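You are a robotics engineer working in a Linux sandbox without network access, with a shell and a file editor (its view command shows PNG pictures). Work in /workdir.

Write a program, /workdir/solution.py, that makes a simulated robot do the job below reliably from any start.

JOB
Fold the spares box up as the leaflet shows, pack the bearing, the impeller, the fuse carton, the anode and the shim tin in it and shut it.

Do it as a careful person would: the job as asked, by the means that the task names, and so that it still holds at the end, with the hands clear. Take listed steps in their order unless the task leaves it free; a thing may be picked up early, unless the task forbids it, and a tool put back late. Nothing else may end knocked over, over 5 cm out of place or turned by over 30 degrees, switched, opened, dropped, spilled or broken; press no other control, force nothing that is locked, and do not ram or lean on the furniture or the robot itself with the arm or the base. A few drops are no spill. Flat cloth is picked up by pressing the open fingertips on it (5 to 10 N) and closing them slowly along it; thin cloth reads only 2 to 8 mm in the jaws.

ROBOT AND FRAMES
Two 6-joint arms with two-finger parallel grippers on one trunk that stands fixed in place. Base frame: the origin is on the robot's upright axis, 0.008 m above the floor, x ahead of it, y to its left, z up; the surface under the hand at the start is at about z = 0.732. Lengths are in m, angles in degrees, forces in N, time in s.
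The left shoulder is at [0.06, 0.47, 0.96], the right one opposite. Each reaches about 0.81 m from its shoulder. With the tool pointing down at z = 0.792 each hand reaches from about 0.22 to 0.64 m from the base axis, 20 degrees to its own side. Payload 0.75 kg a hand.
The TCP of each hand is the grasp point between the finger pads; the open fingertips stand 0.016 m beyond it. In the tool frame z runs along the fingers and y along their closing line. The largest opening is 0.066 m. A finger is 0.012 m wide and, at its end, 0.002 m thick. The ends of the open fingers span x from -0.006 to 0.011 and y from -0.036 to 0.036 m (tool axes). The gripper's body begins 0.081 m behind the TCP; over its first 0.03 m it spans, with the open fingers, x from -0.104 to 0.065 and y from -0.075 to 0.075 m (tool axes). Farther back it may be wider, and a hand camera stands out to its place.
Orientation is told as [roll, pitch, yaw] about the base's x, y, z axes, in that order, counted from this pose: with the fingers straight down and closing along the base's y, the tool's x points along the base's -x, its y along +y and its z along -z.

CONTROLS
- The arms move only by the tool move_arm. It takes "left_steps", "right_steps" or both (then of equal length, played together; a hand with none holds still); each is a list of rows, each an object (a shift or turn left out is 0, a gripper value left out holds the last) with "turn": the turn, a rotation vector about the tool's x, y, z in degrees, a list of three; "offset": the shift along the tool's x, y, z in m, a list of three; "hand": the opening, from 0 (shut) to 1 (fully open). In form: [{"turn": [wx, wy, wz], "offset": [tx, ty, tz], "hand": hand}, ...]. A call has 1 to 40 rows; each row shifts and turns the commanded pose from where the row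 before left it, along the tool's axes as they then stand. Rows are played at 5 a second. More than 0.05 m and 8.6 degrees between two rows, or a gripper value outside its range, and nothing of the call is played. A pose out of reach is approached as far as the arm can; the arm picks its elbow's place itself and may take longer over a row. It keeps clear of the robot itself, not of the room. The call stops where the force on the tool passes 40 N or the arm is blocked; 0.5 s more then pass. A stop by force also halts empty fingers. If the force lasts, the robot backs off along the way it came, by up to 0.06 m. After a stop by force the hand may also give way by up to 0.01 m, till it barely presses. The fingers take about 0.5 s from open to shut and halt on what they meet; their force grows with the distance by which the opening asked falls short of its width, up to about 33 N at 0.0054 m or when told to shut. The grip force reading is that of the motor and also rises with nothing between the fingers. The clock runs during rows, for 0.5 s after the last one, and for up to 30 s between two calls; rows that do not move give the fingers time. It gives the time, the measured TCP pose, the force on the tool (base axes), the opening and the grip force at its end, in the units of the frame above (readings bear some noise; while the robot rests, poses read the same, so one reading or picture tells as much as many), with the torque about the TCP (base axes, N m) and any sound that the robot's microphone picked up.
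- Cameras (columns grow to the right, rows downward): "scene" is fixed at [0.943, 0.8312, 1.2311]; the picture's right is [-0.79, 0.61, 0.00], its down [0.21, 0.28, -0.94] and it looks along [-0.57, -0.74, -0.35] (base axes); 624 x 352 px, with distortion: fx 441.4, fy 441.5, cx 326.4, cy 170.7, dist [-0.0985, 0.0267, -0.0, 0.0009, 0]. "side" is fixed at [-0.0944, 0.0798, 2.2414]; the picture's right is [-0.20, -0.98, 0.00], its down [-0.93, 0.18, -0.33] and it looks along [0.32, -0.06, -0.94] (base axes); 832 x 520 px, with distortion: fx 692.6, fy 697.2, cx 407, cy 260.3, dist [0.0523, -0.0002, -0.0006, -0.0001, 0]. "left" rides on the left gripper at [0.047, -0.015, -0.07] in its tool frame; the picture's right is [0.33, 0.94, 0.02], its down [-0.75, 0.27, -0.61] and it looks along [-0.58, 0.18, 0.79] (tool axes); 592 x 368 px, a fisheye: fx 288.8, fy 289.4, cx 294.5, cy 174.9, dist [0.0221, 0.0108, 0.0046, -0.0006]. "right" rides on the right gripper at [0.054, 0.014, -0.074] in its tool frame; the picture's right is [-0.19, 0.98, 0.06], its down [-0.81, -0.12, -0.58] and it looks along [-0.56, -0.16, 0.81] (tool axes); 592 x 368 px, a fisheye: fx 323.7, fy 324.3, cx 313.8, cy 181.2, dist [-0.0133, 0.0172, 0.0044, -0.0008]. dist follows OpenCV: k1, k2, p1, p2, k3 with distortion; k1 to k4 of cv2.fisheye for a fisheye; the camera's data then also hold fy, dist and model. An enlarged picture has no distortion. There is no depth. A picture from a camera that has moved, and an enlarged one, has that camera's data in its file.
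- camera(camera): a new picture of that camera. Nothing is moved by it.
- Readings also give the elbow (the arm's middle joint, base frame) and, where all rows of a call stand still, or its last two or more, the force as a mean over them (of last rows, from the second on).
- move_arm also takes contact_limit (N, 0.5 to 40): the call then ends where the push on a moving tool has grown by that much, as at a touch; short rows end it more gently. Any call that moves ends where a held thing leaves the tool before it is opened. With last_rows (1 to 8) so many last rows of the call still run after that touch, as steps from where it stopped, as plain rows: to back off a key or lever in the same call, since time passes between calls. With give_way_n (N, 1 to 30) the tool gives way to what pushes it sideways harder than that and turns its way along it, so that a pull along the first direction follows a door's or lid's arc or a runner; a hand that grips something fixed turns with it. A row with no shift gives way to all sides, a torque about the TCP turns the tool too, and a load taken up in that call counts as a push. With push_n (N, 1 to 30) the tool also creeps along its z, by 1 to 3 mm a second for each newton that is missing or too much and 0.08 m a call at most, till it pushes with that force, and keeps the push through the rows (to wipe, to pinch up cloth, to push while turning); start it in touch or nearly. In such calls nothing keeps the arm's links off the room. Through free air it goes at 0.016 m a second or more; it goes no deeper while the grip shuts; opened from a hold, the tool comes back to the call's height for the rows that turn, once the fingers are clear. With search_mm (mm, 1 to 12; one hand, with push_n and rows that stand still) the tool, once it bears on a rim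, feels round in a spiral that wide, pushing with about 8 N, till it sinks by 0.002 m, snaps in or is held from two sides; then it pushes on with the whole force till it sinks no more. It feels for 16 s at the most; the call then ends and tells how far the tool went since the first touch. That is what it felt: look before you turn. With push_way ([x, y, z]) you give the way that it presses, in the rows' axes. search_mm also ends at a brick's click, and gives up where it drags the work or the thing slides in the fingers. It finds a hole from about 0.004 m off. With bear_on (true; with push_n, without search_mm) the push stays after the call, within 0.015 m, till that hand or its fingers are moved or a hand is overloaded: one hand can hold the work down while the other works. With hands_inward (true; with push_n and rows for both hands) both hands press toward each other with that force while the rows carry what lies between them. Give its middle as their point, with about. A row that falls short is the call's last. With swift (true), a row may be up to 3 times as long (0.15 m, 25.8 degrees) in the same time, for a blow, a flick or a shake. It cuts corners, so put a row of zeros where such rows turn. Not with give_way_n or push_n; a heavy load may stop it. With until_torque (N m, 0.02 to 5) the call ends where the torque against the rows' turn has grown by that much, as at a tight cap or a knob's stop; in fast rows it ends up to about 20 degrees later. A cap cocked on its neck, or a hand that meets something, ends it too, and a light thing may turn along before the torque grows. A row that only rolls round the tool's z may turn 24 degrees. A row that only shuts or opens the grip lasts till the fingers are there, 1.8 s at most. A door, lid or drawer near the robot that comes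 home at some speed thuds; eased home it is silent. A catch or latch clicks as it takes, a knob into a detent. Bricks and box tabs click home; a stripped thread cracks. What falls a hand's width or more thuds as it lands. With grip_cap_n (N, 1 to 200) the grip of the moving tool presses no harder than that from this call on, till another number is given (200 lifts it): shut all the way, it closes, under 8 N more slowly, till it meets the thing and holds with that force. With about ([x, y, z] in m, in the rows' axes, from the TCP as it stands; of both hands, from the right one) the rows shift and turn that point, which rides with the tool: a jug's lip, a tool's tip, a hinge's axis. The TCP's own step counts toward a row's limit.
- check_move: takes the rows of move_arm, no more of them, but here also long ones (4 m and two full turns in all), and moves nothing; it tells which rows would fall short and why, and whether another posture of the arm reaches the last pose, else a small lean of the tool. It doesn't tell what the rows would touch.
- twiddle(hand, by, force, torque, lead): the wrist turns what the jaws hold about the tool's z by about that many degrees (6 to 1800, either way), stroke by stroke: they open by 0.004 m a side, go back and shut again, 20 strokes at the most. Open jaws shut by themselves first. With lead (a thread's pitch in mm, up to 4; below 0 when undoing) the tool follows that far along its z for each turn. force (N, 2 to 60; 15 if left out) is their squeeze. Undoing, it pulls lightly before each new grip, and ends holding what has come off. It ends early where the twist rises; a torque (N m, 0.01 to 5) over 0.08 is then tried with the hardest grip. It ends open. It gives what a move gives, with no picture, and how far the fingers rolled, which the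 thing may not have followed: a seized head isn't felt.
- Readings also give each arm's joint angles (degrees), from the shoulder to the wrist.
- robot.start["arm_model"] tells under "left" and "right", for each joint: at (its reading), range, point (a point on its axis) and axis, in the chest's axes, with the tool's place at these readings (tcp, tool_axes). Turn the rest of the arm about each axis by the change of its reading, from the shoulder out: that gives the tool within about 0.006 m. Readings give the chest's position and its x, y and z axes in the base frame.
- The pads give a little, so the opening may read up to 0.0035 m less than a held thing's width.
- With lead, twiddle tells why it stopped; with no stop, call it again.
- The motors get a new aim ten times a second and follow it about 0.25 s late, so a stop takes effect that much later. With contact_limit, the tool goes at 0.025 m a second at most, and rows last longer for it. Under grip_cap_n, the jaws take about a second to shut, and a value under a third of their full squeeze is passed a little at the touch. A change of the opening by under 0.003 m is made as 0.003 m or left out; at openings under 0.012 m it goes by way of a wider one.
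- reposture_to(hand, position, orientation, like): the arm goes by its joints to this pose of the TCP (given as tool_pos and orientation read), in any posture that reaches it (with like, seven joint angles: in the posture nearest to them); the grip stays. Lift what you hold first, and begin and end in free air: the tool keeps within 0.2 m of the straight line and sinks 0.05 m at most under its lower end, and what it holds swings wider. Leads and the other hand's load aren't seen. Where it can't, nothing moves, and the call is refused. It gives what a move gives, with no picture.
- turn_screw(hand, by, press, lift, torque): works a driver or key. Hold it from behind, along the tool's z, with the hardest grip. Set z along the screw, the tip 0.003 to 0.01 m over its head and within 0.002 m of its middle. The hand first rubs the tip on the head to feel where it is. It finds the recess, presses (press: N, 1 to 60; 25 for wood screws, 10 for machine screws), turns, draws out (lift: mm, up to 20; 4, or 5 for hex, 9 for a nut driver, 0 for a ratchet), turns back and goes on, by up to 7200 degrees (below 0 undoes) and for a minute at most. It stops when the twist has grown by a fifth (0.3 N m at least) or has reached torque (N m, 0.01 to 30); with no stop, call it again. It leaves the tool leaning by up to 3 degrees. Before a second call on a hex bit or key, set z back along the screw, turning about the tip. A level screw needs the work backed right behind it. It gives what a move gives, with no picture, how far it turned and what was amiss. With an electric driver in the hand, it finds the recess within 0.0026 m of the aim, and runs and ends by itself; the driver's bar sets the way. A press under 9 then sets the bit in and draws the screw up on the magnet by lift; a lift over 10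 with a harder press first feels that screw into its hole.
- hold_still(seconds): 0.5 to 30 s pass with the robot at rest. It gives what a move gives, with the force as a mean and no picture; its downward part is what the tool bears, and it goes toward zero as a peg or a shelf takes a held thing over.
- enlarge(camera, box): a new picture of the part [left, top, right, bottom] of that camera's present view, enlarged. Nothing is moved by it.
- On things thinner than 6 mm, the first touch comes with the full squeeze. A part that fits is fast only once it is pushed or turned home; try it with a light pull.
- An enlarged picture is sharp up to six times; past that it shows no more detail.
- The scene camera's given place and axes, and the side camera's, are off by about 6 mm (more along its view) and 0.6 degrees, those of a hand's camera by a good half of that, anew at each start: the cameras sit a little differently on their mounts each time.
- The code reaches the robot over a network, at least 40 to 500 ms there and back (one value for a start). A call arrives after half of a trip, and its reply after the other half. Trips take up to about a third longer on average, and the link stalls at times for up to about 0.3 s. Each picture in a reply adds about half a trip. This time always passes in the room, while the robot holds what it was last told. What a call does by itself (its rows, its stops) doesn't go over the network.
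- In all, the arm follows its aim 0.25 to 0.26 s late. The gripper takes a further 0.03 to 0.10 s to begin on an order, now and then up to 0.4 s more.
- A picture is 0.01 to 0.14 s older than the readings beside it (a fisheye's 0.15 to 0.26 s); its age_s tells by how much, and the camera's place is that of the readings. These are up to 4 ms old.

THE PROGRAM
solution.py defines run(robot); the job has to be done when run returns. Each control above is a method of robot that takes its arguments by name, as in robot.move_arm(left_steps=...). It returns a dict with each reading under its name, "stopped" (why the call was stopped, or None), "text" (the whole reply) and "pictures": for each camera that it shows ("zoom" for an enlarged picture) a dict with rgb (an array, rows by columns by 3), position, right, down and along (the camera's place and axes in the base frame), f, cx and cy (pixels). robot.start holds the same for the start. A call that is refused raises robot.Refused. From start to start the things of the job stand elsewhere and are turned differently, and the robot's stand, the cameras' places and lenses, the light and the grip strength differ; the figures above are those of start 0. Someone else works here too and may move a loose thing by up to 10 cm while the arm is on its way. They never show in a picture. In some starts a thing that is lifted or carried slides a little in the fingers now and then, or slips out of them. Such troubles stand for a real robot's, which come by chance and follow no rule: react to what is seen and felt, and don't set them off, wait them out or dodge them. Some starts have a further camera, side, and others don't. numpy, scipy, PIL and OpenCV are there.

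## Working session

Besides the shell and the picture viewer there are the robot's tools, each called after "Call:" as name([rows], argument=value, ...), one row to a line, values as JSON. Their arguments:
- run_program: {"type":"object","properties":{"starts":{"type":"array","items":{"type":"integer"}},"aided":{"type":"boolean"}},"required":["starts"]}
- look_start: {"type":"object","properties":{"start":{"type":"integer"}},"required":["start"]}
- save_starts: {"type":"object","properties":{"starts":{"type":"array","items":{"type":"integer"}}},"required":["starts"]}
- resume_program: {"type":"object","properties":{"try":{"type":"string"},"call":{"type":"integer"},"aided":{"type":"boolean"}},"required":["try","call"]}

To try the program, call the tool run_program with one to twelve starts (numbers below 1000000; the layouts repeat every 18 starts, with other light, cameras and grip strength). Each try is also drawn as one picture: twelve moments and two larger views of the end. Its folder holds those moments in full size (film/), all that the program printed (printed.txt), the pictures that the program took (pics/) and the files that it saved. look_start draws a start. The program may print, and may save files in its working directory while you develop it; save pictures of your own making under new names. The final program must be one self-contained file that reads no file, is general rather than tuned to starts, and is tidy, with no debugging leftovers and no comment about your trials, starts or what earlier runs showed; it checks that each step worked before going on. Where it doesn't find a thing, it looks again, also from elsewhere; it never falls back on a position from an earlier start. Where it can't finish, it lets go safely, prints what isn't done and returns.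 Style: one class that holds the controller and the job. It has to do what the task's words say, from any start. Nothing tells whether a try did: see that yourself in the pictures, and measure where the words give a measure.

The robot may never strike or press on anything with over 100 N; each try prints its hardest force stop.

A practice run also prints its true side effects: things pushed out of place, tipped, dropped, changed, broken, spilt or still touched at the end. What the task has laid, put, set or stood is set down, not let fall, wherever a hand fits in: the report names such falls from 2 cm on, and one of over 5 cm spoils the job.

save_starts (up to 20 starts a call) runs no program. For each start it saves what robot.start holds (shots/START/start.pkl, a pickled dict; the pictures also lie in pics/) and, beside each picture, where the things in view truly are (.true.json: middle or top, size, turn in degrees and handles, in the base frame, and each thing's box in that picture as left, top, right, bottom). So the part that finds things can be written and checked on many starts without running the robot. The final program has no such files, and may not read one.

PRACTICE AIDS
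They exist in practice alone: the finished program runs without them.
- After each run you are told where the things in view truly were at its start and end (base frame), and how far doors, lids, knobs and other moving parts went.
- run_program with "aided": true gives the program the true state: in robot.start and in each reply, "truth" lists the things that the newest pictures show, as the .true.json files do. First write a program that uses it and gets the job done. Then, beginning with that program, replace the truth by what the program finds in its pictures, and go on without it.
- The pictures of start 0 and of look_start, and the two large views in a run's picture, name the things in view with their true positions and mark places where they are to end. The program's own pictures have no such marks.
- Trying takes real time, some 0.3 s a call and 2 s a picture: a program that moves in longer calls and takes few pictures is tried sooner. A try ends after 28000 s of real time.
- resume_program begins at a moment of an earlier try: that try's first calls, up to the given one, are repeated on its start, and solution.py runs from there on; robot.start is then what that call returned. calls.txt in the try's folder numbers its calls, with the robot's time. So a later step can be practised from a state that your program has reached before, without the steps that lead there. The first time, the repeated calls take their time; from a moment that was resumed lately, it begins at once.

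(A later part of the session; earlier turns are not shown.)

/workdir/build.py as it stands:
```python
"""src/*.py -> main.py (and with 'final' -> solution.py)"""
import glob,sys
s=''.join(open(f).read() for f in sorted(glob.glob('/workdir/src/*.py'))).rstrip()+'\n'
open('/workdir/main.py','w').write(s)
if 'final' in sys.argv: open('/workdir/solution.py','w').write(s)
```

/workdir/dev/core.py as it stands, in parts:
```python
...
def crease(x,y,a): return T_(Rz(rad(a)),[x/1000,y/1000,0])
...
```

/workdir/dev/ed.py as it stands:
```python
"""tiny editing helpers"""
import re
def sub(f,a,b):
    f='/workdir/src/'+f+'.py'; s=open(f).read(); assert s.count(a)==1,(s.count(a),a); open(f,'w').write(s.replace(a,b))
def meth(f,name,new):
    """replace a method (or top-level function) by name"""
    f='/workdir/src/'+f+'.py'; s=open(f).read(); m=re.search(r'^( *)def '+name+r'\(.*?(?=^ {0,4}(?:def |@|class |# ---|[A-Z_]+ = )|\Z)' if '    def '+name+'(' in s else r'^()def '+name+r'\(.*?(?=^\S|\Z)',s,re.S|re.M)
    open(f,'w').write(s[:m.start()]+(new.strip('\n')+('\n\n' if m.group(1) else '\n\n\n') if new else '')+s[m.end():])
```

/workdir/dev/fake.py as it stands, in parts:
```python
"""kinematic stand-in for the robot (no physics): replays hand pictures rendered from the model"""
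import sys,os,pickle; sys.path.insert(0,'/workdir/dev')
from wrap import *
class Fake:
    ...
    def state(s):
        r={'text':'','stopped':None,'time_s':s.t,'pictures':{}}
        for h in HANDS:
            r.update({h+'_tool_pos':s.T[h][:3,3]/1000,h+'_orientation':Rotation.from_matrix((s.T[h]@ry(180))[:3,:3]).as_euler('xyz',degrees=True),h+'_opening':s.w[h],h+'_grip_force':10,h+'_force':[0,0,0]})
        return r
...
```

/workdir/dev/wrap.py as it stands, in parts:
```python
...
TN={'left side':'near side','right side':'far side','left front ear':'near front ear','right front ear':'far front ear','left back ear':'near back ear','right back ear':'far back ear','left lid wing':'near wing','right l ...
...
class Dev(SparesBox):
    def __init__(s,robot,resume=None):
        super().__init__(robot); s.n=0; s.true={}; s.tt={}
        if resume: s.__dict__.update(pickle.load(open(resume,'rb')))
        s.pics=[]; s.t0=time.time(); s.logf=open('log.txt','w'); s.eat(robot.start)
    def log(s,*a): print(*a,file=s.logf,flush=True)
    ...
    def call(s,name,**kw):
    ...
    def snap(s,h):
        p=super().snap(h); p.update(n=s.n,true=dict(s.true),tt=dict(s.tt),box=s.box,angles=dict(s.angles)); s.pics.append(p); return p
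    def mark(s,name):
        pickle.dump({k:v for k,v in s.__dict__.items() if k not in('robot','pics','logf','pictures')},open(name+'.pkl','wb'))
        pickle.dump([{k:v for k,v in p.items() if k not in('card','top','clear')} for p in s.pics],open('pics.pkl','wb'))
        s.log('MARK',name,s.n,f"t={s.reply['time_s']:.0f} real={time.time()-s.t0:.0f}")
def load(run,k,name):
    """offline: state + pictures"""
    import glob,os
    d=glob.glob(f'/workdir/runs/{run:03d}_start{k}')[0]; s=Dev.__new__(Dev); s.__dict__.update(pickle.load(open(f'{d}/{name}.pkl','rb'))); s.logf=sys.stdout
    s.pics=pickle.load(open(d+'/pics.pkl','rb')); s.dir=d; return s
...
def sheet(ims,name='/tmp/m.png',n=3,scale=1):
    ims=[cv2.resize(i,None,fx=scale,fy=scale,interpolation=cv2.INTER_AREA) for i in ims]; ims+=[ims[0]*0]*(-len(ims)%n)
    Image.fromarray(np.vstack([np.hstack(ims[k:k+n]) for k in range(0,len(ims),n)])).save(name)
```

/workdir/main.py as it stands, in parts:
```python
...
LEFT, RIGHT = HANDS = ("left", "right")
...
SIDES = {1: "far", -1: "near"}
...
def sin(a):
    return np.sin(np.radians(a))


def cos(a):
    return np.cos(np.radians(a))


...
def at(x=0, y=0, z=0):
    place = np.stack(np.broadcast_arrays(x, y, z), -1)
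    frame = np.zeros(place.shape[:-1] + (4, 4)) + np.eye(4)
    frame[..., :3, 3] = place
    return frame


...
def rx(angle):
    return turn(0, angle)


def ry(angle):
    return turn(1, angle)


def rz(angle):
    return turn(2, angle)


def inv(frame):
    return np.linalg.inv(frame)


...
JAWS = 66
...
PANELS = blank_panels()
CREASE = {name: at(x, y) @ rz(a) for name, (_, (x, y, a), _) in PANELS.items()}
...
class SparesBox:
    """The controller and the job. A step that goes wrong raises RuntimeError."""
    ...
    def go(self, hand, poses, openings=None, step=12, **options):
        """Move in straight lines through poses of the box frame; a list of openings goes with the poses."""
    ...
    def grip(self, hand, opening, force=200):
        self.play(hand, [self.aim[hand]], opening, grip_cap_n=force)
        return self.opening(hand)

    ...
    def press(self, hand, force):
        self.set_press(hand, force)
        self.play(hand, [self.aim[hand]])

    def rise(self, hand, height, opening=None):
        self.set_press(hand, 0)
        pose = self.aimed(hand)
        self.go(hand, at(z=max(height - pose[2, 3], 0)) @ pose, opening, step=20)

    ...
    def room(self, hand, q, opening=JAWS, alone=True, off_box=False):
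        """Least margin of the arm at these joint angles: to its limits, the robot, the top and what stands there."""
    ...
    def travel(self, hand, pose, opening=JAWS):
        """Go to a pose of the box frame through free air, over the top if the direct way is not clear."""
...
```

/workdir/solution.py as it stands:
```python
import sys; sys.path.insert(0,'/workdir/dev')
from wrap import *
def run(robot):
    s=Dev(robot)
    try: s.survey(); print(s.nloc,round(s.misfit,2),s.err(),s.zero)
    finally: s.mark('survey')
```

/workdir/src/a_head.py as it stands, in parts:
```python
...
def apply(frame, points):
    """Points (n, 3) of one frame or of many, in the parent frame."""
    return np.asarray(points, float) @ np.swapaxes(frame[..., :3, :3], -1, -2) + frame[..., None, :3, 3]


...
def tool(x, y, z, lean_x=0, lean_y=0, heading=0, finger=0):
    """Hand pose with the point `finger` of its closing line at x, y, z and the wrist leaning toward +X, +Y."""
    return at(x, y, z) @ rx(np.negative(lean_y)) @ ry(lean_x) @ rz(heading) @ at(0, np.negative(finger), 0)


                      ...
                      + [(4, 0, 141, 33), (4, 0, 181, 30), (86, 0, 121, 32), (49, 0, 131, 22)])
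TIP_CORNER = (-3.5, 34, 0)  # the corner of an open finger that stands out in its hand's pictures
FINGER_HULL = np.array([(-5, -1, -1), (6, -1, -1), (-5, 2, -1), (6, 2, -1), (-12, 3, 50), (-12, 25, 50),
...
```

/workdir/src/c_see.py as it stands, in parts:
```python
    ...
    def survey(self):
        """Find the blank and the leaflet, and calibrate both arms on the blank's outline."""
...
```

```bash
cd /workdir && ls pics start0/pics | head -30; python3 - <<'E'
import json
d=json.load(open('/workdir/shots/9/pics/000_scene.true.json')) if __import__('os').path.exists('/workdir/shots/9/pics/000_scene.true.json') else None
import glob
print(glob.glob('/workdir/shots/9/*'),glob.glob('/workdir/shots/9/pics/*'))
import pickle
s=pickle.load(open('/workdir/runs/052_start0/survey.pkl','rb'))
for k,v in s['tt'].items(): print({a:b for a,b in v.items() if a not in('boxes','box')})
E
```

```text
pics:

start0/pics:
000_left.json
000_left.png
000_right.json
000_right.png
000_scene.json
000_scene.png
000_side.json
000_side.png
['/workdir/shots/9/start.pkl', '/workdir/shots/9/pics'] ['/workdir/shots/9/pics/000_scene.png', '/workdir/shots/9/pics/000_left.json', '/workdir/shots/9/pics/000_left.png', '/workdir/shots/9/pics/000_side.true.json', '/workdir/shots/9/pics/000_scene.json', '/workdir/shots/9/pics/000_scene.true.json', '/workdir/shots/9/pics/000_right.true.json', '/workdir/shots/9/pics/000_right.png', '/workdir/shots/9/pics/000_left.true.json', '/workdir/shots/9/pics/000_side.json', '/workdir/shots/9/pics/000_right.json', '/workdir/shots/9/pics/000_side.png']
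{'name': 'spares box', 'centre': [0.324, -0.24, 0.734], 'size': [0.193, 0.163, 0.003], 'yaw': 0.0, 'tilt': 0, 'foot_top_z': [0.732, 0.735]}
{'name': 'bearing', 'centre': [0.648, 0.09, 0.743], 'size': [0.047, 0.047, 0.021], 'yaw': 98.0, 'tilt': 0, 'foot_top_z': [0.732, 0.753]}
{'name': 'spares box inside', 'top': [0.324, -0.239, 0.735], 'size': [0.166, 0.126], 'yaw': 0.0}
{'name': 'impeller', 'centre': [0.565, -0.542, 0.743], 'size': [0.052, 0.045, 0.021], 'yaw': -150.0, 'tilt': 0, 'foot_top_z': [0.732, 0.753]}
{'name': 'fuse carton', 'centre': [0.34, -0.56, 0.742], 'size': [0.056, 0.038, 0.02], 'yaw': -85.0, 'tilt': 0, 'foot_top_z': [0.732, 0.752]}
{'name': 'anode', 'centre': [0.478, -0.434, 0.742], 'size': [0.052, 0.03, 0.019], 'yaw': 122.0, 'tilt': 0, 'foot_top_z': [0.732, 0.751]}
{'name': 'shim tin', 'centre': [0.453, 0.301, 0.742], 'size': [0.044, 0.044, 0.02], 'yaw': -106.0, 'tilt': 0, 'foot_top_z': [0.732, 0.752]}
{'name': 'spares box wall top', 'centre': [0.325, -0.375, 0.734], 'moves': 'turns', 'axis': [-1.0, -0.01, 0.0], 'pivot': [0.325, -0.371, 0.734], 'now': -0.0, 'shut_open': [90.0, 0.0]}
{'name': 'spares box inner wall', 'centre': [0.325, -0.402, 0.734], 'handles': [[0.325, -0.418, 0.734]], 'moves': 'turns', 'axis': [-1.0, -0.01, 0.0], 'pivot': [0.325, -0.378, 0.734], 'now': -0.0, 'shut_open': [90.0, 0.0]}
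{'name': 'spares box front wall', 'centre': [0.325, -0.347, 0.734], 'moves': 'turns', 'axis': [-1.0, -0.01, 0.0], 'pivot': [0.325, -0.322, 0.734], 'now': -0.0, 'shut_open': [90.0, 0.0]}
{'name': 'spares box left front ear', 'centre': [0.204, -0.349, 0.734], 'handles': [[0.214, -0.371, 0.734]], 'moves': 'turns', 'axis': [-1.0, -0.01, 0.0], 'pivot': [0.203, -0.32, 0.734], 'now': -0.0, 'shut_open': [90.0, 0.0]}
{'name': 'spares box left side', 'centre': [0.203, -0.241, 0.734], 'moves': 'turns', 'axis': [-0.01, 1.0, 0.0], 'pivot': [0.228, -0.241, 0.734], 'now': 0.0, 'shut_open': [90.0, 0.0]}
{'name': 'spares box right front ear', 'centre': [0.446, -0.347, 0.734], 'handles': [[0.442, -0.37, 0.734]], 'moves': 'turns', 'axis': [-1.0, -0.01, 0.0], 'pivot': [0.446, -0.318, 0.734], 'now': -0.0, 'shut_open': [90.0, 0.0]}
{'name': 'spares box right side', 'centre': [0.445, -0.24, 0.734], 'moves': 'turns', 'axis': [0.01, -1.0, 0.0], 'pivot': [0.421, -0.24, 0.734], 'now': 0.0, 'shut_open': [90.0, 0.0]}
{'name': 'spares box back wall', 'centre': [0.323, -0.134, 0.734], 'moves': 'turns', 'axis': [1.0, 0.01, 0.0], 'pivot': [0.323, -0.159, 0.734], 'now': -0.0, 'shut_open': [90.0, 0.0]}
{'name': 'spares box left back ear', 'centre': [0.202, -0.136, 0.734], 'handles': [[0.212, -0.115, 0.734]], 'moves': 'turns', 'axis': [1.0, 0.01, 0.0], 'pivot': [0.202, -0.163, 0.734], 'now': 0.0, 'shut_open': [90.0, 0.0]}
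{'name': 'spares box lid flap', 'centre': [0.322, 0.063, 0.734], 'handles': [[0.322, 0.076, 0.734]], 'moves': 'turns', 'axis': [1.0, 0.01, 0.0], 'pivot': [0.322, 0.043, 0.734], 'now': 0.0, 'shut_open': [90.0, 0.0]}
{'name': 'spares box right lid wing', 'centre': [0.433, -0.029, 0.734], 'handles': [[0.447, -0.018, 0.734]], 'moves': 'turns', 'axis': [0.01, -1.0, 0.0], 'pivot': [0.414, -0.032, 0.734], 'now': 0.0, 'shut_open': [90.0, 0.0]}
{'name': 'spares box lid', 'centre': [0.322, -0.033, 0.734], 'moves': 'turns', 'axis': [1.0, 0.01, 0.0], 'pivot': [0.323, -0.11, 0.734], 'now': 0.0, 'shut_open': [90.0, 0.0]}
{'name': 'spares box left lid wing', 'centre': [0.212, -0.031, 0.734], 'handles': [[0.197, -0.02, 0.734]], 'moves': 'turns', 'axis': [-0.01, 1.0, 0.0], 'pivot': [0.23, -0.034, 0.734], 'now': 0.0, 'shut_open': [90.0, 0.0]}
{'name': 'leaflet', 'centre': [0.601, -0.191, 0.865], 'size': [0.42, 0.193, 0.265], 'yaw': -96.0, 'tilt': 0, 'foot_top_z': [0.732, 0.998]}
{'name': 'spares box right back ear', 'centre': [0.444, -0.134, 0.734], 'handles': [[0.44, -0.113, 0.734]], 'moves': 'turns', 'axis': [1.0, 0.01, 0.0], 'pivot': [0.445, -0.161, 0.734], 'now': 0.0, 'shut_open': [90.0, 0.0]}
```

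```bash
cd /workdir && ls runs/002_start9/pics runs/003_start9/pics | head -20; cat runs/052_start0/calls.txt | head -5 | cut -c1-200; cat runs/052_start0/printed.txt
```

```text
runs/002_start9/pics:
000_left.json
000_left.png
000_right.json
000_right.png
000_scene.json
000_scene.png
000_side.json
000_side.png
001_zoom.json
001_zoom.png
002_zoom.json
002_zoom.png
003_zoom.json
003_zoom.png
004_zoom.json
004_zoom.png
005_zoom.json
005_zoom.png
006_zoom.json
1 1.4 s reposture_to
2 2.3 s reposture_to
3 5.0 s move_arm
4 5.1 s camera
5 8.2 s move_arm
14 0.45 @5,7,-1,1 {'left': array([-0.2,  0.6, -0.3, -1.4, -2.1, -1.8]), 'right': array([-0.4, -0.1,  0.2, -2.3,  2.3, -0.9])}
```

View /workdir/start0/pics/000_side.png

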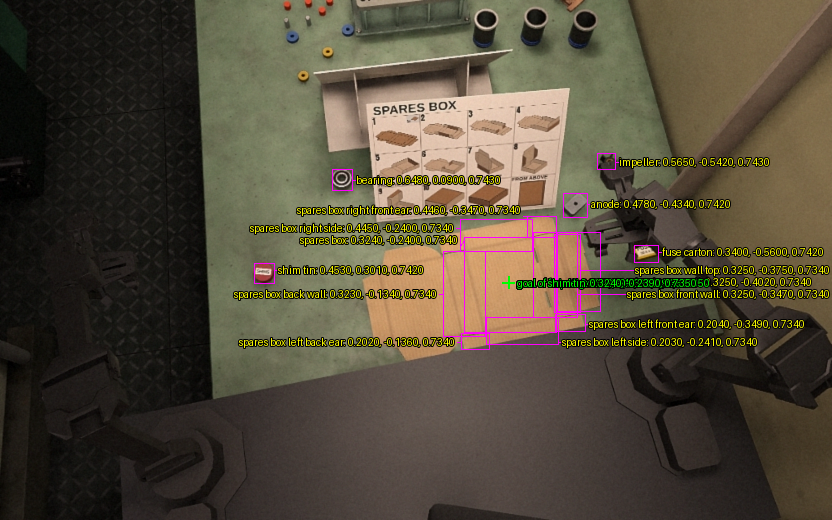

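```bash
cd /workdir
cat > src/a_strokes.py <<'E'
# ---------------------------------------------------------------- the strokes
# Each gives its variants as an array (variants, poses, 4, 4) of hand poses in the box frame, the preferred one first.

def variants(stroke, *options):
    return np.array([stroke(*choice) for choice in product(*options)])


def lid_frame(back, lid=0):
    return at(0, 81.7) @ rx(back) @ at(0, 49.2) @ rx(lid) @ at(0, -130.9)


def tipped(angle):
    return at(0, -83, angle * .7) @ rx(angle) @ at(0, 83)


def holding(xs, ys, leans, headings):
    """Both open fingertips come down on the card."""
    return variants(lambda x, y, lean, heading: tool(x, y, [75, 17, 5], 0, lean, heading), xs, ys, leans, headings)


def wall_grip(leans=(0,), headings=(0, 180)):
    """The fingers come down on both faces of the finished front wall."""
    return variants(lambda lean, x, heading: tool(x, -78.4, [75, 22], 0, lean, heading), leans, (0, -30, 30), headings)


STRADDLE_REACH = {"far side": 49, "near side": 49, "wall top": 54.6}
STRADDLE_ROLLS = np.array([3, 9, 15, 21, 27, 33, 38])


def straddle(panel):
    """One fingertip pins the card inside a crease, and the other lifts the panel by its edge."""
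    inside = 62 - STRADDLE_REACH[panel]
    return variants(lambda along, g: CREASE[panel] @ tool(-inside, along, 4, [0, 3, -38], 0, 90 * g, 33 * g),
                    (0, -20, 20), SIDES)


def side_sweep(g, start=15):
    """The outer finger gets under a side's raised edge and folds it well past upright."""
    up, over = np.linspace(min(start, 70), 90, 6), np.array([110, 130, 150, 165, 140, 110, 80])
    outward = np.r_[[49 * cos(start) + 7] * 3, 40 * cos(up) - 3, 36 * cos(over) - 3 * sin(over), 18]
    z = np.r_[70, 14, 3, np.maximum(49 * sin(up) - min(49 * sin(start) + 2, 15), 3), 36 * sin(over) + 4, 70]
    return variants(lambda lean, y, heading: tool(g * (96.6 + outward), y, z, 0, lean, heading, -33 * g * sin(heading)),
                    (-12, -24), (-35, -55), (-90,))


def ear_sweep(g, end, height, leans):
    """The outer finger swings an ear in; `end` is -1 at the front and 1 at the back."""
    a = np.r_[-25, np.linspace(-25, 140, 12), 115, 90, 60, 60]
    z = np.r_[80, [height] * 15, 80]
    return variants(lambda lean, heading: tool(g * (100 - 45 * sin(a)), end * (78 + 45 * cos(a)), z, 0, lean, heading,
                                               -33 * g * end), leans, (90 * end, 75 * end))


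EAR_PINCH = np.array([(36, 115, 75, 50), (36, 115, 22, 50), (36, 70, 22, 50), (33, 58, 22, 44), (28, 48, 22, 36),
                      (21, 42, 22, 27), (14, 39, 22, 19), (8, 38, 22, 13), (1.5, 38, 22, 3)])


def ear_pinch(g):
    """The inner finger takes a back ear on round, till the jaws press it flat against its side."""
    inside, y, z, opening = EAR_PINCH.T
    return variants(lambda lean, heading: tool(g * (96.6 - inside + opening / 2), y, z, 0, lean, heading),
                    (20, 32), (90, -90))


def wall_lift():
    """Both fingertips slide under the raised front edge and stand the front wall up."""
    a = np.r_[0, 5, 10, 15, 22, np.arange(30, 106, 15), 85, 65, 45, 30]
    radius = np.interp(a, [0, 15, 45], [104, 95, 85])
    y, z = np.r_[[-201] * 3, -87 - radius * cos(a), -185], np.r_[50, 12, 3, np.maximum(radius * sin(a), 3), 110]
    return variants(lambda lean, heading: tool(0, y, z, 0, lean, heading), (-20, -28), (-90, 90))


def side_grip():
    return variants(lambda lean, y, heading: tool([106, 106, 97], y, [90, 50, 28], 0, lean, heading),
                    (38, 46), (25, 45), (-90, 90))


# Place of the pushing fingertip, leans, heading, opening, and by how much the jaws squeeze.
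ROLL_OVER = np.array([
    (-55, -175, 115, 0, -16, -78, 66, 0), (-55, -160, 68, 0, -16, -78, 66, 0), (-55, -125, 86, -5, -10, -78, 66, 0),
    (-55, -75, 90, -15, 0, -78, 66, 0), (-55, -48, 74, -24, 8, -78, 66, 0), (-55, -40, 56, -24, 8, -78, 66, 0),
    (-55, -40, 56, -24, 8, -78, 55, 2), (-55, -40, 56, -24, 8, -78, 44, 5), (-55, -39, 56, -24, 8, -78, 44, 5),
    (-55, -38, 38, -20, 8, -78, 44, 3), (-55, -45, 26, -20, 8, -78, 46, 0), (-55, -45, 26, -6, 0, -78, 66, 0),
    (-55, -46, 26, -4, -2, -52, 66, 0), (-55, -47, 26, -2, -4, -26, 66, 0), (-55, -48, 26, 0, -6, 0, 66, 0),
    (-55, -51, 24, 0, -6, 0, 35, 0), (-54, -58, 16, 0, 2, 0, 30, 0), (-53, -58, 10, 0, 12, 0, 30, 0),
    (-52, -63, 10, 0, 12, 0, 24, 24), (-52, -72, 10, 0, 12, 0, 16, 16), (-52, -78, 10, 0, 3, 0, 9, 9)])


def roll_over():
    """One finger rolls the front wall over while the other draws the near side upright; then both pinch it."""
    return tool(*ROLL_OVER.T[:6], ROLL_OVER[:, 6] / 2)[None]


def lid_lift():
    """The jaws take the flap of the tipped box and swing the lid and the back wall upright."""
    def stroke(lean, heading):
        back = np.array([10, 22, 36, 50, 64, 78, 91, 75, 58, 42, 42])
        lid = np.array([26, 12, 10, 9, 9, 9, 9, 6, 3, 0, 0])
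        y = np.array([294, 299, 300, 300, 300, 300, 300, 298, 296, 294, 350])
        taken = at(0, -6, -2) @ tipped(19) @ lid_frame(-2, -1) @ tool(0, [380, 350, 294], [60, 0, 0], 0, 94, heading)
        return np.concatenate([taken, lid_frame(back, lid) @ tool(0, y, 0, 0, 90 + lean * back / 90, heading)])
    return variants(stroke, (8, 16), (0, 180))


def wing_frame(g, lid, angle):
    return lid @ at(92 * g) @ ry(-g * np.asarray(angle))


def wing_lift(g, lid):
    """From the flap's side the jaws take a wing by its faces and break its crease."""
    angles, y = [0, 0, 20, 40, 60, 75, 88, 70, 48, 48], np.r_[345, [251] * 8, 345]
    return variants(lambda splay, heading: wing_frame(g, lid, angles) @ at(27 * g, y) @ rz(-g * splay)
                    @ tool(0, 0, 0, 0, 90, heading), (8, 0, 20), (90 + 90 * g, 90 - 90 * g))


WING_PINCH = np.array([(45, 345, 10, 24), (45, 246, 10, 24), (26, 246, 14, 28), (14, 246, 21, 35), (0, 246, 25, 38),
                       (-14, 246, 25, 36), (-25, 246, 21, 29), (-32, 246, 15, 21), (-34, 246, 8, 13),
                       (-30, 246, 1.5, 3)])


def wing_pinch(g, lid):
    """The upper finger takes a wing on over, till the jaws press it flat against the lid."""
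    outward, y, above, opening = WING_PINCH.T
    return variants(lambda splay, heading: lid @ at(g * (92 + outward), y, above - opening / 2) @ rz(splay)
                    @ tool(0, 0, 0, 0, 90, heading), (0, -12, 12), (0, 180))


def flap_fold(back, lid):
    """The jaws take the flap by its faces and turn it in, letting the lid sink meanwhile."""
    angles = np.array([0, 0, 20, 40, 60, 80, 95, 108, 85, 55, 55])
    sunk = np.array([0, 0, .1, .2, .3, .4, .45, .5, .3, 0, 0])
    frames = lid_frame(back * (1 - sunk), lid) @ at(0, 283.8) @ rx(angles)
    return variants(lambda x, heading: frames @ tool(x, np.r_[65, [14] * 9, 65], 0, 0, 90, heading), (0, 30, -30), (0, 180))


# Angles of back wall and lid, how far from its crease the upper finger pushes the lid, and the hand's lean.
LID_PUSH = np.array([(12, 0, 190, 78), (14, 0, 135, 78), (30, 0, 130, 76), (50, 2, 115, 70), (70, 4, 90, 62),
                     (90, 6, 62, 55), (92, 25, 57, 53), (92, 45, 55, 50), (92, 58, 56, 40), (92, 69, 58, 31)])


def lid_push():
    """The upper finger raises the lid and tips it over the box; the lower one ends behind the back wall."""
    back, lid, lever, lean = LID_PUSH.T
    tips = (lid_frame(back, lid) @ at(0, 130.9 + lever, -3))[:, :3, 3].T
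    opening = np.interp(back, [30, 70], [0, JAWS])
    return variants(lambda x, heading: at(x) @ tool(*tips, 0, lean, heading, -opening / 2 * cos(heading)),
                    (0, 30, -30), (0, 180))


def flap_tuck():
    """Both fingertips bend the flap in, take it down behind the front wall and then press the lid home."""
    y, z, lean = np.array([(-135, 80, -55), (-112, 72, -55), (-92, 74, -55), (-76, 80, -55), (-58, 80, -55), (-57, 70, -55),
                           (-60, 55, -55), (-92, 62, -55), (-92, 110, -40), (-52, 110, -20), (-55, 70, -20), (-56, 54, -20)]).T
    return variants(lambda heading: tool(0, y, z, 0, lean, heading), (90, -90))


E
python3 - <<'E'
import sys; sys.path.insert(0,'/workdir/dev')
from ed import *
meth('b_motion','choose','''
    def choose(self, hand, paths, opening=JAWS):
        """The variant of a stroke that leaves the arm the most room."""
        merits = self.merits(hand, paths, self.box, opening, alone=False)
        if merits.max() < -15:
            raise RuntimeError(f"no room for the {hand} hand")
        return paths[merits.argmax()]
''')
sub('a_head','TIP_CORNER = (-3.5, 34, 0)','TIP_CORNER = (-3.5, 34.7, 0)')
E
python3 build.py && cat > /tmp/t1.py <<'E'
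import sys; sys.path.insert(0,'/workdir/dev')
from wrap import *
class R: start={}
s=SparesBox(R); s.box=at(z=735)
lid=lid_frame(36,2)
S={'hold':(RIGHT,holding((0,),(62,45),(-25,-35),(-90,-70,90)),66),'tip':(RIGHT,np.concatenate([wall_grip(),tipped(20)@wall_grip()[:,1:]],1),30),'earS+':(LEFT,ear_sweep(1,1,20,(20,32)),66),'earS-':(LEFT,ear_sweep(-1,1,20,(20,32)),66),'earP+':(LEFT,ear_pinch(1),40),'earP-':(LEFT,ear_pinch(-1),40),'lift':(LEFT,lid_lift(),30),'wl+':(LEFT,wing_lift(1,lid),20),'wl-':(LEFT,wing_lift(-1,lid),20),'wp+':(LEFT,wing_pinch(1,lid),30),'wp-':(LEFT,wing_pinch(-1,lid),30),'flap':(LEFT,flap_fold(36,2),20),'push':(LEFT,lid_push(),30),'tuck':(RIGHT,flap_tuck(),66)}
print(' '*14,*[f'{k:>6}' for k in S])
for a in (-5,10,25):
  for x in (320,360,400):
    for y in (-110,-50,10):
        B=at(x,y,735)@rz(a); print(f'{a:3d} {x} {y:5d} ',*[(lambda m:f'{m.max():4.0f}/{m.argmax()%10}')(s.merits(h,p,B,w)) for h,p,w in S.values()])
E
python3 /tmp/t1.py
```

```text
                 hold    tip  earS+  earS-  earP+  earP-   lift    wl+    wl-    wp+    wp-   flap   push   tuck
 -5 320  -110    25/0   25/0   25/0   -9/1   10/2  -12/1  -46/2   25/0   13/2   25/0   10/2   25/0  -11/0   25/0
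 -5 320   -50    25/0   25/0   25/0   -9/1   25/0  -12/1   25/0   25/0   13/2   25/0   10/2   25/0  -11/0   25/0
 -5 320    10    25/0   25/0   25/0   -9/1   25/0  -12/1   25/0   25/0   13/2   25/0   10/2   25/0  -11/0   25/0
 -5 360  -110    25/0   25/0   22/2   25/0  -19/2   11/0  -69/2   24/1   25/0   25/0   25/0   25/0  -11/0   25/0
 -5 360   -50    25/0   25/0   25/0   25/0   22/2   11/0   22/2   25/0   25/0   25/0   25/0   25/0  -11/0   25/0
 -5 360    10    25/0   25/0   25/0   25/0   25/0   11/0   25/0   25/0   25/0   25/0   25/0   25/0  -11/0   25/0
 -5 400  -110    25/0   25/0    4/2   25/0  -65/2   25/0  -94/2   24/1   25/0   25/0   25/0   24/0  -11/0   25/0
 -5 400   -50    25/0   25/0   25/0   25/0   -3/2   25/0   -9/2   24/1   25/0   25/0   25/0   25/0  -11/0   25/0
 -5 400    10    23/4   25/0   25/0   25/0   22/2   25/0   25/0   25/0   25/0   25/0   25/0   25/0  -11/0   25/0
 10 320  -110    25/0   25/0   25/0  -41/1   25/0  -27/1    3/2   25/0  -25/2   25/0  -32/0   25/0  -13/2   25/0
 10 320   -50    25/0   25/0   25/0  -41/1   25/0  -27/1   25/0   25/0  -25/2   25/0  -32/0   25/0  -13/2   25/0
 10 320    10    25/0   25/0   25/0  -41/1   25/0  -27/1   25/0   25/0  -23/0   25/0  -32/0   25/0  -13/2   25/0
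 10 360  -110    25/0   25/0   25/0  -11/0   22/2   -7/1  -57/2   25/0  -12/2   25/0  -14/2   25/0  -11/0   25/0
 10 360   -50    25/0   25/0   25/0  -11/0   25/0   -7/1   22/2   25/0  -12/2   25/0  -14/2   25/0  -11/0   25/0
 10 360    10    25/0   25/0   25/0  -11/0   25/0   -7/1   25/0   25/0  -12/2   25/0  -14/2   25/0  -11/0   25/0
 10 400  -110    25/0   25/0   22/2   25/0    3/2   25/0  -81/2   25/0   11/2   25/0   23/2   25/0  -11/0   25/0
 10 400   -50    25/0   25/0   25/0   25/0   22/2   25/0   22/2   25/0   11/2   25/0   23/2   25/0  -11/0   25/0
 10 400    10    21/3   25/0   25/0   23/1   25/0   24/0   25/0   25/0   11/2   25/0   23/2   25/0  -11/0   25/0
 25 320  -110    25/0   25/0   20/1  -59/0   23/1  -50/1 -148/2   22/3  -23/0   25/0  -32/0  -19/2  -64/2   25/0
 25 320   -50    25/0   25/0   17/1  -59/0   25/0  -50/1 -144/0   22/3  -23/0   25/0  -32/0   -9/2  -64/2   25/0
 25 320    10    25/0   25/0    8/0 -159/0   19/1  -50/1  -44/0   25/0  -23/0   25/0  -32/0   10/2  -64/2   25/0
 25 360  -110    25/0   25/0   23/1  -28/1   23/1  -27/1 -151/2   23/2  -23/0   25/0  -32/0   -7/2  -55/2   25/0
 25 360   -50    25/0   25/0   23/1  -28/1   25/0  -27/1  -28/0   25/0  -23/0   25/0  -32/0    4/2  -55/2   25/0
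 25 360    10    25/0   25/0   19/0  -28/1   25/0  -27/1  -28/0   25/0  -23/0   25/0  -34/2   23/2  -55/2   25/0
 25 400  -110    25/0   25/0   23/1   -4/1   18/3    3/1  -74/2   23/2  -18/3   25/0  -24/2    5/2  -15/2   25/0
 25 400   -50    25/0   25/0   25/0   -4/1   25/0    3/1    6/2   25/0  -13/0   25/0  -24/2   17/2  -15/2   25/0
 25 400    10    14/9   25/0   25/0   -4/1   25/0    3/1    9/0   25/0  -26/5   25/0  -24/2   25/0  -15/2   25/0
```

```bash
cd /workdir && cat > src/e_job.py <<'E'
    # ------------------------------------------------------------ folding

    def hold(self, hand, paths, force=22):
        path = self.choose(hand, paths)
        self.travel(hand, path[0])
        self.go(hand, path[1:], step=20)
        self.press(hand, force)

    def take_wall(self, paths):
        """The right hand grips the finished front wall."""
        above, on = self.choose(RIGHT, paths, 30)
        self.travel(RIGHT, above, 30)
        self.go(RIGHT, on, step=15)
        if not 5 < self.grip(RIGHT, 0) < 14:
            raise RuntimeError("the front wall is not in the jaws")
        return on

    def take_sheet(self, hand):
        if not .8 < self.grip(hand, 0) < 6:
            raise RuntimeError("the card is not in the jaws")

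    def open_lid(self):
        return lid_frame(self.angles["back wall"], self.angles["lid"])

    def lift_wing(self, g):
        path = self.choose(LEFT, wing_lift(g, self.open_lid()), 20)
        self.travel(LEFT, path[0], 45)
        self.go(LEFT, path[1], step=20)
        self.take_sheet(LEFT)
        self.go(LEFT, path[2:-1])
        self.grip(LEFT, 22)
        self.go(LEFT, path[-1], step=20)

    def pinch_wing(self, g):
        path, openings = self.choose(LEFT, wing_pinch(g, self.open_lid()), 30), WING_PINCH[:, 3]
        self.travel(LEFT, path[0], openings[0])
        self.go(LEFT, path[1], step=20)
        self.go(LEFT, path[2:5], openings[2:5], step=6)
        self.go(LEFT, path[5:-1], openings[5:-1], step=6)
        self.go(LEFT, path[-1], 0, step=2)
        self.grip(LEFT, 16)
        self.go(LEFT, path[-2:3:-1], openings[-2:3:-1] + 10)
        self.go(LEFT, path[0] @ inv(path[1]) @ path[4], step=20)

    def fold_flap(self):
        path = self.choose(LEFT, flap_fold(self.angles["back wall"], self.angles["lid"]), 20)
        self.travel(LEFT, path[0], 45)
        self.go(LEFT, path[1], step=20)
        self.take_sheet(LEFT)
        self.go(LEFT, path[2:-3])
        self.go(LEFT, path[-3:-1])
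        self.grip(LEFT, 26)
        self.go(LEFT, path[-1], step=20)

E
python3 - <<'E'
import sys; sys.path.insert(0,'/workdir/dev')
from ed import *
sub('a_strokes','[(12, 0, 190, 78), (14, 0, 135, 78), (30, 0, 130, 76),','[(15, 0, 200, 72), (17, 0, 140, 72), (30, 0, 135, 76),')
f='/workdir/dev/wrap.py'; s=open(f).read()
s=s.replace("    def mark(s,name):","""    def true_box(s):
        P=[];W=[]
        for n,p in(('back wall',(0,81.7)),('front wall',(0,-81.8)),('left side',(-96.6,0)),('right side',(96.6,0))):
            t=s.tt.get('spares box '+n)
            if TN.get(n,n) in s.fresh: P.append(p); W.append(t['pivot'][:2])
        t=s.tt['spares box']; P=np.c_[P+[(0,0)],np.zeros(len(P)+1)]; W=1000*np.array(W+[t['centre'][:2]])
        x=least_squares(lambda x:np.r_[(apply(at(x[0],x[1])@rz(x[2]),P)[:,:2]-W).ravel(),x[2]-t['yaw']],[0,0,0]).x
        return at(x[0],x[1],s.box[2,3])@rz(x[2])
    def sync(s):
        s.call('hold_still',seconds=.5); s.box=getattr(s,'corr',np.eye(4))@s.true_box(); s.angles.update({k:v for k,v in s.true.items() if k in PANELS})
    def old(s,f):
        d=pickle.load(open(f,'rb')); s.box=d['B'].copy(); s.box[:3,3]*=1000; s.adrift=set(); s.n=d['n']; s.cams=d['cams']
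        for h in HANDS:
            for k in('zero','aim','sent'): getattr(s,k)[h]=np.degrees(d[k][h])
            s.way[h]=d['way'][h]; s.trim[h]=np.degrees(d['trim'][h][1]); s.backlash[h]=np.zeros(6)
    def zoom(s,p=(0,50,40),half=220,cam='scene'):
        c=s.cams[cam]; P=np.array([c['right'],c['down'],c['along']])@(apply(s.box,[p])[0]-1000*np.array(c['position'])); u,v=c['cx']+c['f']*P[0]/P[2],c['cy']+c['f']*P[1]/P[2]; H,W=c['rgb'].shape[:2]; a=half/P[2]*c['f']
        s.show(s.call('enlarge',camera=cam,box=[int(max(0,u-a)),int(max(0,v-a*H/W)),int(min(W,u+a)),int(min(H,v+a*H/W))])['pictures']['zoom']['rgb'])
    def show(s,im):
        s.shots.append(cv2.resize(im,(592,368))); sheet(s.shots,'sheet.png')
    def mark(s,name):""")
s=s.replace("s.pics=[]; s.t0","s.pics=[]; s.shots=[]; s.t0").replace("('robot','pics','logf','pictures')","('robot','pics','logf','pictures','shots')").replace("s.true={}; s.tt={}","s.true={}; s.tt={}; s.cams=robot.start['pictures']")
open(f,'w').write(s)
E
python3 build.py; cat > solution.py <<'E'
import sys; sys.path.insert(0,'/workdir/dev')
from wrap import *
def run(robot):
    s=Dev(robot); s.old('/workdir/runs/049_start9/b.pkl'); s.sync(); s.angles.update({'back wall':28,'lid':5,'front wall':90,'wall top':80,'inner wall':100,'far side':89,'near side':89,'far front ear':90,'near front ear':90,'far back ear':92,'near back ear':92})
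    try:
        s.rise(RIGHT,75); G=s.take_wall(wall_grip()); s.go(RIGHT,at(z=10)@G); s.box=at(360,-10,s.box[2,3])@rz(-4); s.go(RIGHT,[at(z=10)@G,G]); s.grip(RIGHT,30); s.rise(RIGHT,75); s.sync()
        s.hold(RIGHT,holding((0,),(62,),(-25,),(-90,)),25); s.sync(); s.mark('a')
        for g in SIDES:
            s.lift_wing(g); s.sync(); s.show(s.snap(LEFT)['rgb']); s.pinch_wing(g); s.sync(); s.show(s.snap(LEFT)['rgb']); s.zoom()
        s.mark('b')
        if min(s.true['far wing'],s.true['near wing'])>70: s.fold_flap(); s.sync(); s.zoom(); s.mark('c')
    except RuntimeError as e: print(e)
E
python3 dev/fake.py && tail -3 /tmp/dry/log.txt
```

```text
Traceback (most recent call last):
  File "/workdir/dev/fake.py", line 31, in <module>
    import runpy; os.makedirs('/tmp/dry',exist_ok=True); os.chdir('/tmp/dry'); runpy.run_path('/workdir/solution.py')['run'](Fake())
                                                                               ~~~~~~~~~~~~~~~~~~~~~~~~~~~~~~~~~~~~~~~~~~~~~^^^^^^^^
  File "/workdir/solution.py", line 4, in run
    s=Dev(robot); s.old('/workdir/runs/049_start9/b.pkl'); s.sync(); s.angles.update({'back wall':28,'lid':5,'front wall':90,'wall top':80,'inner wall':100,'far side':89,'near side':89,'far front ear':90,'near front ear':90,'far back ear':92,'near back ear':92})
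                                                           ~~~~~~^^
  File "/workdir/dev/wrap.py", line 45, in sync
    s.call('hold_still',seconds=.5); s.box=getattr(s,'corr',np.eye(4))@s.true_box(); s.angles.update({k:v for k,v in s.true.items() if k in PANELS})
                                                                       ~~~~~~~~~~^^
  File "/workdir/dev/wrap.py", line 41, in true_box
    t=s.tt['spares box']; P=np.c_[P+[(0,0)],np.zeros(len(P)+1)]; W=1000*np.array(W+[t['centre'][:2]])
      ~~~~^^^^^^^^^^^^^^
KeyError: 'spares box'
```

```bash
cd /workdir && sed -i "s/        s.call('hold_still',seconds=.5); s.box=getattr/        if not s.tt: return\n        s.call('hold_still',seconds=.5); s.box=getattr/" dev/wrap.py && sed -i "s/h+'_opening':s.w\[h\]/h+'_opening':max(s.w[h],.0055)/" dev/fake.py && python3 dev/fake.py && tail -2 /tmp/dry/log.txt
```

```text
Traceback (most recent call last):
  File "/workdir/dev/fake.py", line 31, in <module>
    import runpy; os.makedirs('/tmp/dry',exist_ok=True); os.chdir('/tmp/dry'); runpy.run_path('/workdir/solution.py')['run'](Fake())
                                                                               ~~~~~~~~~~~~~~~~~~~~~~~~~~~~~~~~~~~~~~~~~~~~~^^^^^^^^
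  File "/workdir/solution.py", line 9, in run
    s.lift_wing(g); s.sync(); s.show(s.snap(LEFT)['rgb']); s.pinch_wing(g); s.sync(); s.show(s.snap(LEFT)['rgb']); s.zoom()
                                                                                                                   ~~~~~~^^
  File "/workdir/dev/wrap.py", line 54, in zoom
    s.show(s.call('enlarge',camera=cam,box=[int(max(0,u-a)),int(max(0,v-a*H/W)),int(min(W,u+a)),int(min(H,v+a*H/W))])['pictures']['zoom']['rgb'])
           ~~~~~~^^^^^^^^^^^^^^^^^^^^^^^^^^^^^^^^^^^^^^^^^^^^^^^^^^^^^^^^^^^^^^^^^^^^^^^^^^^^^^^^^^^^^^^^^^^^^^^^^^^^
  File "/workdir/dev/wrap.py", line 26, in call
    old=dict(s.true); r=super().call(name,**kw); s.n+=1; s.eat(r)
                        ~~~~~~~~~~~~^^^^^^^^^^^
  File "/workdir/main.py", line 515, in call
    reply = getattr(self.robot, name)(**arguments)
            ~~~~~~~^^^^^^^^^^^^^^^^^^
AttributeError: 'Fake' object has no attribute 'enlarge'
```

Call:
resume_program(try="049_start9", call=285, aided=true)

```text
start 9: the program ran to its end; ended at 594 s after 64 calls; force stops 0; side effects: sb box is still touched; picture: runs/053_start9/film.png
truly, at the start (base frame, m): spares box middle [0.381, -0.103, 0.743], turned 21.0 degrees; bearing middle [0.384, -0.399, 0.752], turned 77.0 degrees; spares box inside top [0.38, -0.101, 0.744], turned 21.0 degrees; impeller middle [0.495, -0.364, 0.752], turned 123.0 degrees; fuse carton middle [0.675, -0.428, 0.751], turned -122.0 degrees; anode middle [0.54, 0.221, 0.751], turned 127.0 degrees; shim tin middle [0.339, 0.292, 0.752], turned -120.0 degrees; spares box lid middle [0.308, 0.091, 0.743], turned to 0.0 degrees (shut 90.0, open 0.0); spares box back wall middle [0.343, -0.003, 0.743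], turned to -0.0 degrees (shut 90.0, open 0.0); spares box inner wall middle [0.438, -0.254, 0.743], turned to -0.0 degrees (shut 90.0, open 0.0); spares box right lid wing middle [0.411, 0.133, 0.743], turned to 0.0 degrees (shut 90.0, open 0.0); spares box wall top middle [0.428, -0.228, 0.743], turned to -0.0 degrees (shut 90.0, open 0.0); spares box left front ear middle [0.305, -0.246, 0.743], turned to -0.0 degrees (shut 90.0, open 0.0); spares box right back ear middle [0.457, 0.039, 0.743], turned to 0.0 degrees (shut 90.0, open 0.0); spares box front wall middle [0.418, -0.202, 0.743], turned to -0.0 degrees (shut 90.0, open 0.0); spares box lid flap middle [0.274, 0.182, 0.743], turned to 0.0 degrees (shut 90.0, open 0.0)
truly, at the end (base frame, m): spares box middle [0.367, -0.011, 0.743], turned -9.0 degrees; bearing middle [0.384, -0.399, 0.752], turned 77.0 degrees; spares box inside top [0.367, -0.01, 0.744], turned -9.0 degrees; impeller middle [0.495, -0.364, 0.752], turned 123.0 degrees; fuse carton middle [0.675, -0.428, 0.751], turned -122.0 degrees; anode middle [0.54, 0.221, 0.751], turned 127.0 degrees; shim tin middle [0.339, 0.292, 0.752], turned -120.0 degrees; spares box back wall middle [0.383, 0.092, 0.752], turned to 21.8 degrees (shut 90.0, open 0.0); spares box lid flap middle [0.408, 0.252, 0.85], turned to 52.9 degrees (shut 90.0, open 0.0); spares box left back ear middle [0.31, 0.076, 0.768], turned to 91.5 degrees (shut 90.0, open 0.0); spares box right back ear middle [0.447, 0.054, 0.768], turned to 92.2 degrees (shut 90.0, open 0.0); spares box left side middle [0.271, 0.004, 0.768], turned to 88.8 degrees (shut 90.0, open 0.0); spares box right side middle [0.463, -0.026, 0.768], turned to 89.0 degrees (shut 90.0, open 0.0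); spares box inner wall middle [0.355, -0.085, 0.769], turned to 98.0 degrees (shut 90.0, open 0.0); spares box front wall middle [0.354, -0.092, 0.768], turned to 89.5 degrees (shut 90.0, open 0.0); spares box wall top middle [0.355, -0.089, 0.793], turned to 81.1 degrees (shut 90.0, open 0.0)
truly, parts that move: spares box lid turns from 90 (shut) to 0 (open) degrees: 0 at the start, 0 to 13.5 on the way, 5.2 at the end; spares box back wall turns from 90 (shut) to 0 (open) degrees: -0 at the start, -0 to 28.8 on the way, 21.8 at the end; spares box inner wall turns from 90 (shut) to 0 (open) degrees: -0 at the start, -0 to 99.2 on the way, 98 at the end; spares box right lid wing turns from 90 (shut) to 0 (open) degrees: 0 at the start, 0 to 172 on the way, 93.1 at the end; spares box wall top turns from 90 (shut) to 0 (open) degrees: -0 at the start, -0 to 81.3 on the way, 81.1 at the end; spares box left front ear turns from 90 (shut) to 0 (open) degrees: -0 at the start, -0 to 89.7 on the way, 89.6 at the end; spares box right back ear turns from 90 (shut) to 0 (open) degrees: 0 at the start, 0 to 92.3 on the way, 92.2 at the end; spares box front wall turns from 90 (shut) to 0 (open) degrees: -0 at the start, -0 to 90.1 on the way, 89.5 at the end
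```

```bash
cd /workdir && sed -n '12,80p' runs/053_start9/log.txt | cut -c1-130 | sed 's/ [lr] / /'
```

```text
MARK a 299 t=502 real=16
300 lift_wing/travel [118 302 144] w45 N0 P2  @-0,1,0,-0
301 lift_wing/go [118 225  91] w45 N0 P4  @-0,1,0,-0
302 take_sheet/grip [119 225  91] w2 N33 P4  @-0,1,0,-0
303 lift_wing/go [110 216 108] w2 N33 P4 fW48 l9 @1,3,0,1
304 lift_wing/grip [110 216 106] w22 N0 P3 fW41 @1,3,0,1
305 lift_wing/go [108 292 160] w22 N0 P-8  @1,3,0,1
308 pinch_wing/travel [137 304 142] w25 N0 P3  @-0,0,0,0
309 pinch_wing/go [137 223  86] w25 N0 P5  @-0,0,0,0
310 pinch_wing/go [ 99 222  97] w38 N0 P-6 bw29 fW87 @-0,2,0,1
311 pinch_wing/go [ 63 224  91] w13 N3 P-0 fW158 bw26 @-1,3,0,2 stopped in row 8 (left hand): the held thing left the tool; the 
312 pinch_wing/go [-5 66  5] w66 N0 P17  @-1,3,0,2
313 pinch_wing/go [ 63 224  90] w13 N3 P2  @-1,3,0,2
314 pinch_wing/go [ 65 221  94] w6 N7 P5 bw29 fW172 @-0,4,0,2
315 pinch_wing/grip [ 66 221  95] w15 N3 P4 fW155 @-0,4,0,2
316 pinch_wing/go [ 95 218 101] w46 N0 P4 bw26 fW93 @-0,4,0,2
317 pinch_wing/go [ 95 298 157] w46 N0 P-8  @-0,4,0,2
321 travel/anchor [107 292 156] w46 N0 P-3  @0,0,0,-0
322 lift_wing/travel [-116  307  136] w46 N0 P-7  @0,0,0,-0
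323 lift_wing/go [-119  229   85] w46 N0 P6  @0,0,0,-0
324 take_sheet/grip [-119  228   85] w2 N33 P6  @0,0,0,-0
325 lift_wing/go [-109  217  102] w2 N33 P4 bw22 nW48 l8 @0,0,0,-0
326 lift_wing/grip [-110  217  101] w22 N0 P5 nW39 @0,0,0,-0
327 lift_wing/go [-111  296  153] w22 N0 P-10  @0,0,0,-0
330 pinch_wing/travel [-137  313  124] w25 N0 P3  @-0,0,0,-0
331 pinch_wing/go [-138  230   73] w25 N0 P6  @-0,0,0,-0
332 pinch_wing/go [-98 224  81] w38 N0 P8 nW80 bw18 l14 @4,-3,0,-3
333 pinch_wing/go [-64 227  77] w15 N7 P8 nW111 bw16 @5,-7,0,-8
334 pinch_wing/go [-63 229  76] w0 N28 P-2 bw27 nW165 l-0 @5,-7,0,-8
335 pinch_wing/grip [-64 229  75] w16 N0 P1 bw24 nW118 l4 @5,-7,0,-8
336 pinch_wing/go [-91 223  80] w46 N0 P-10 nW88 @5,-7,0,-8
337 pinch_wing/go [-91 308 131] w46 N0 P-10  @5,-7,0,-8
MARK b 340 t=578 real=119
341 fold_flap/travel [  0 317 124] w46 N0 P5  @-0,0,0,0
342 fold_flap/go [  0 273  99] w46 N0 P4 l6 @-0,0,0,0
343 take_sheet/grip [  0 273  98] w2 N33 P4 bw22 @-0,0,0,0
344 fold_flap/go [ -1 264  64] w2 N33 P1 fl106 bw10 @-1,0,0,0
345 fold_flap/go [ -1 261 105] w2 N33 P-3 fl56 bw22 @-1,1,0,0
346 fold_flap/grip [  0 263 107] w26 N0 P-2 fl53 @-1,1,0,0
347 fold_flap/go [ -1 269 156] w26 N0 P-9  @-1,1,0,0
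MARK c 349 t=594 real=141
```

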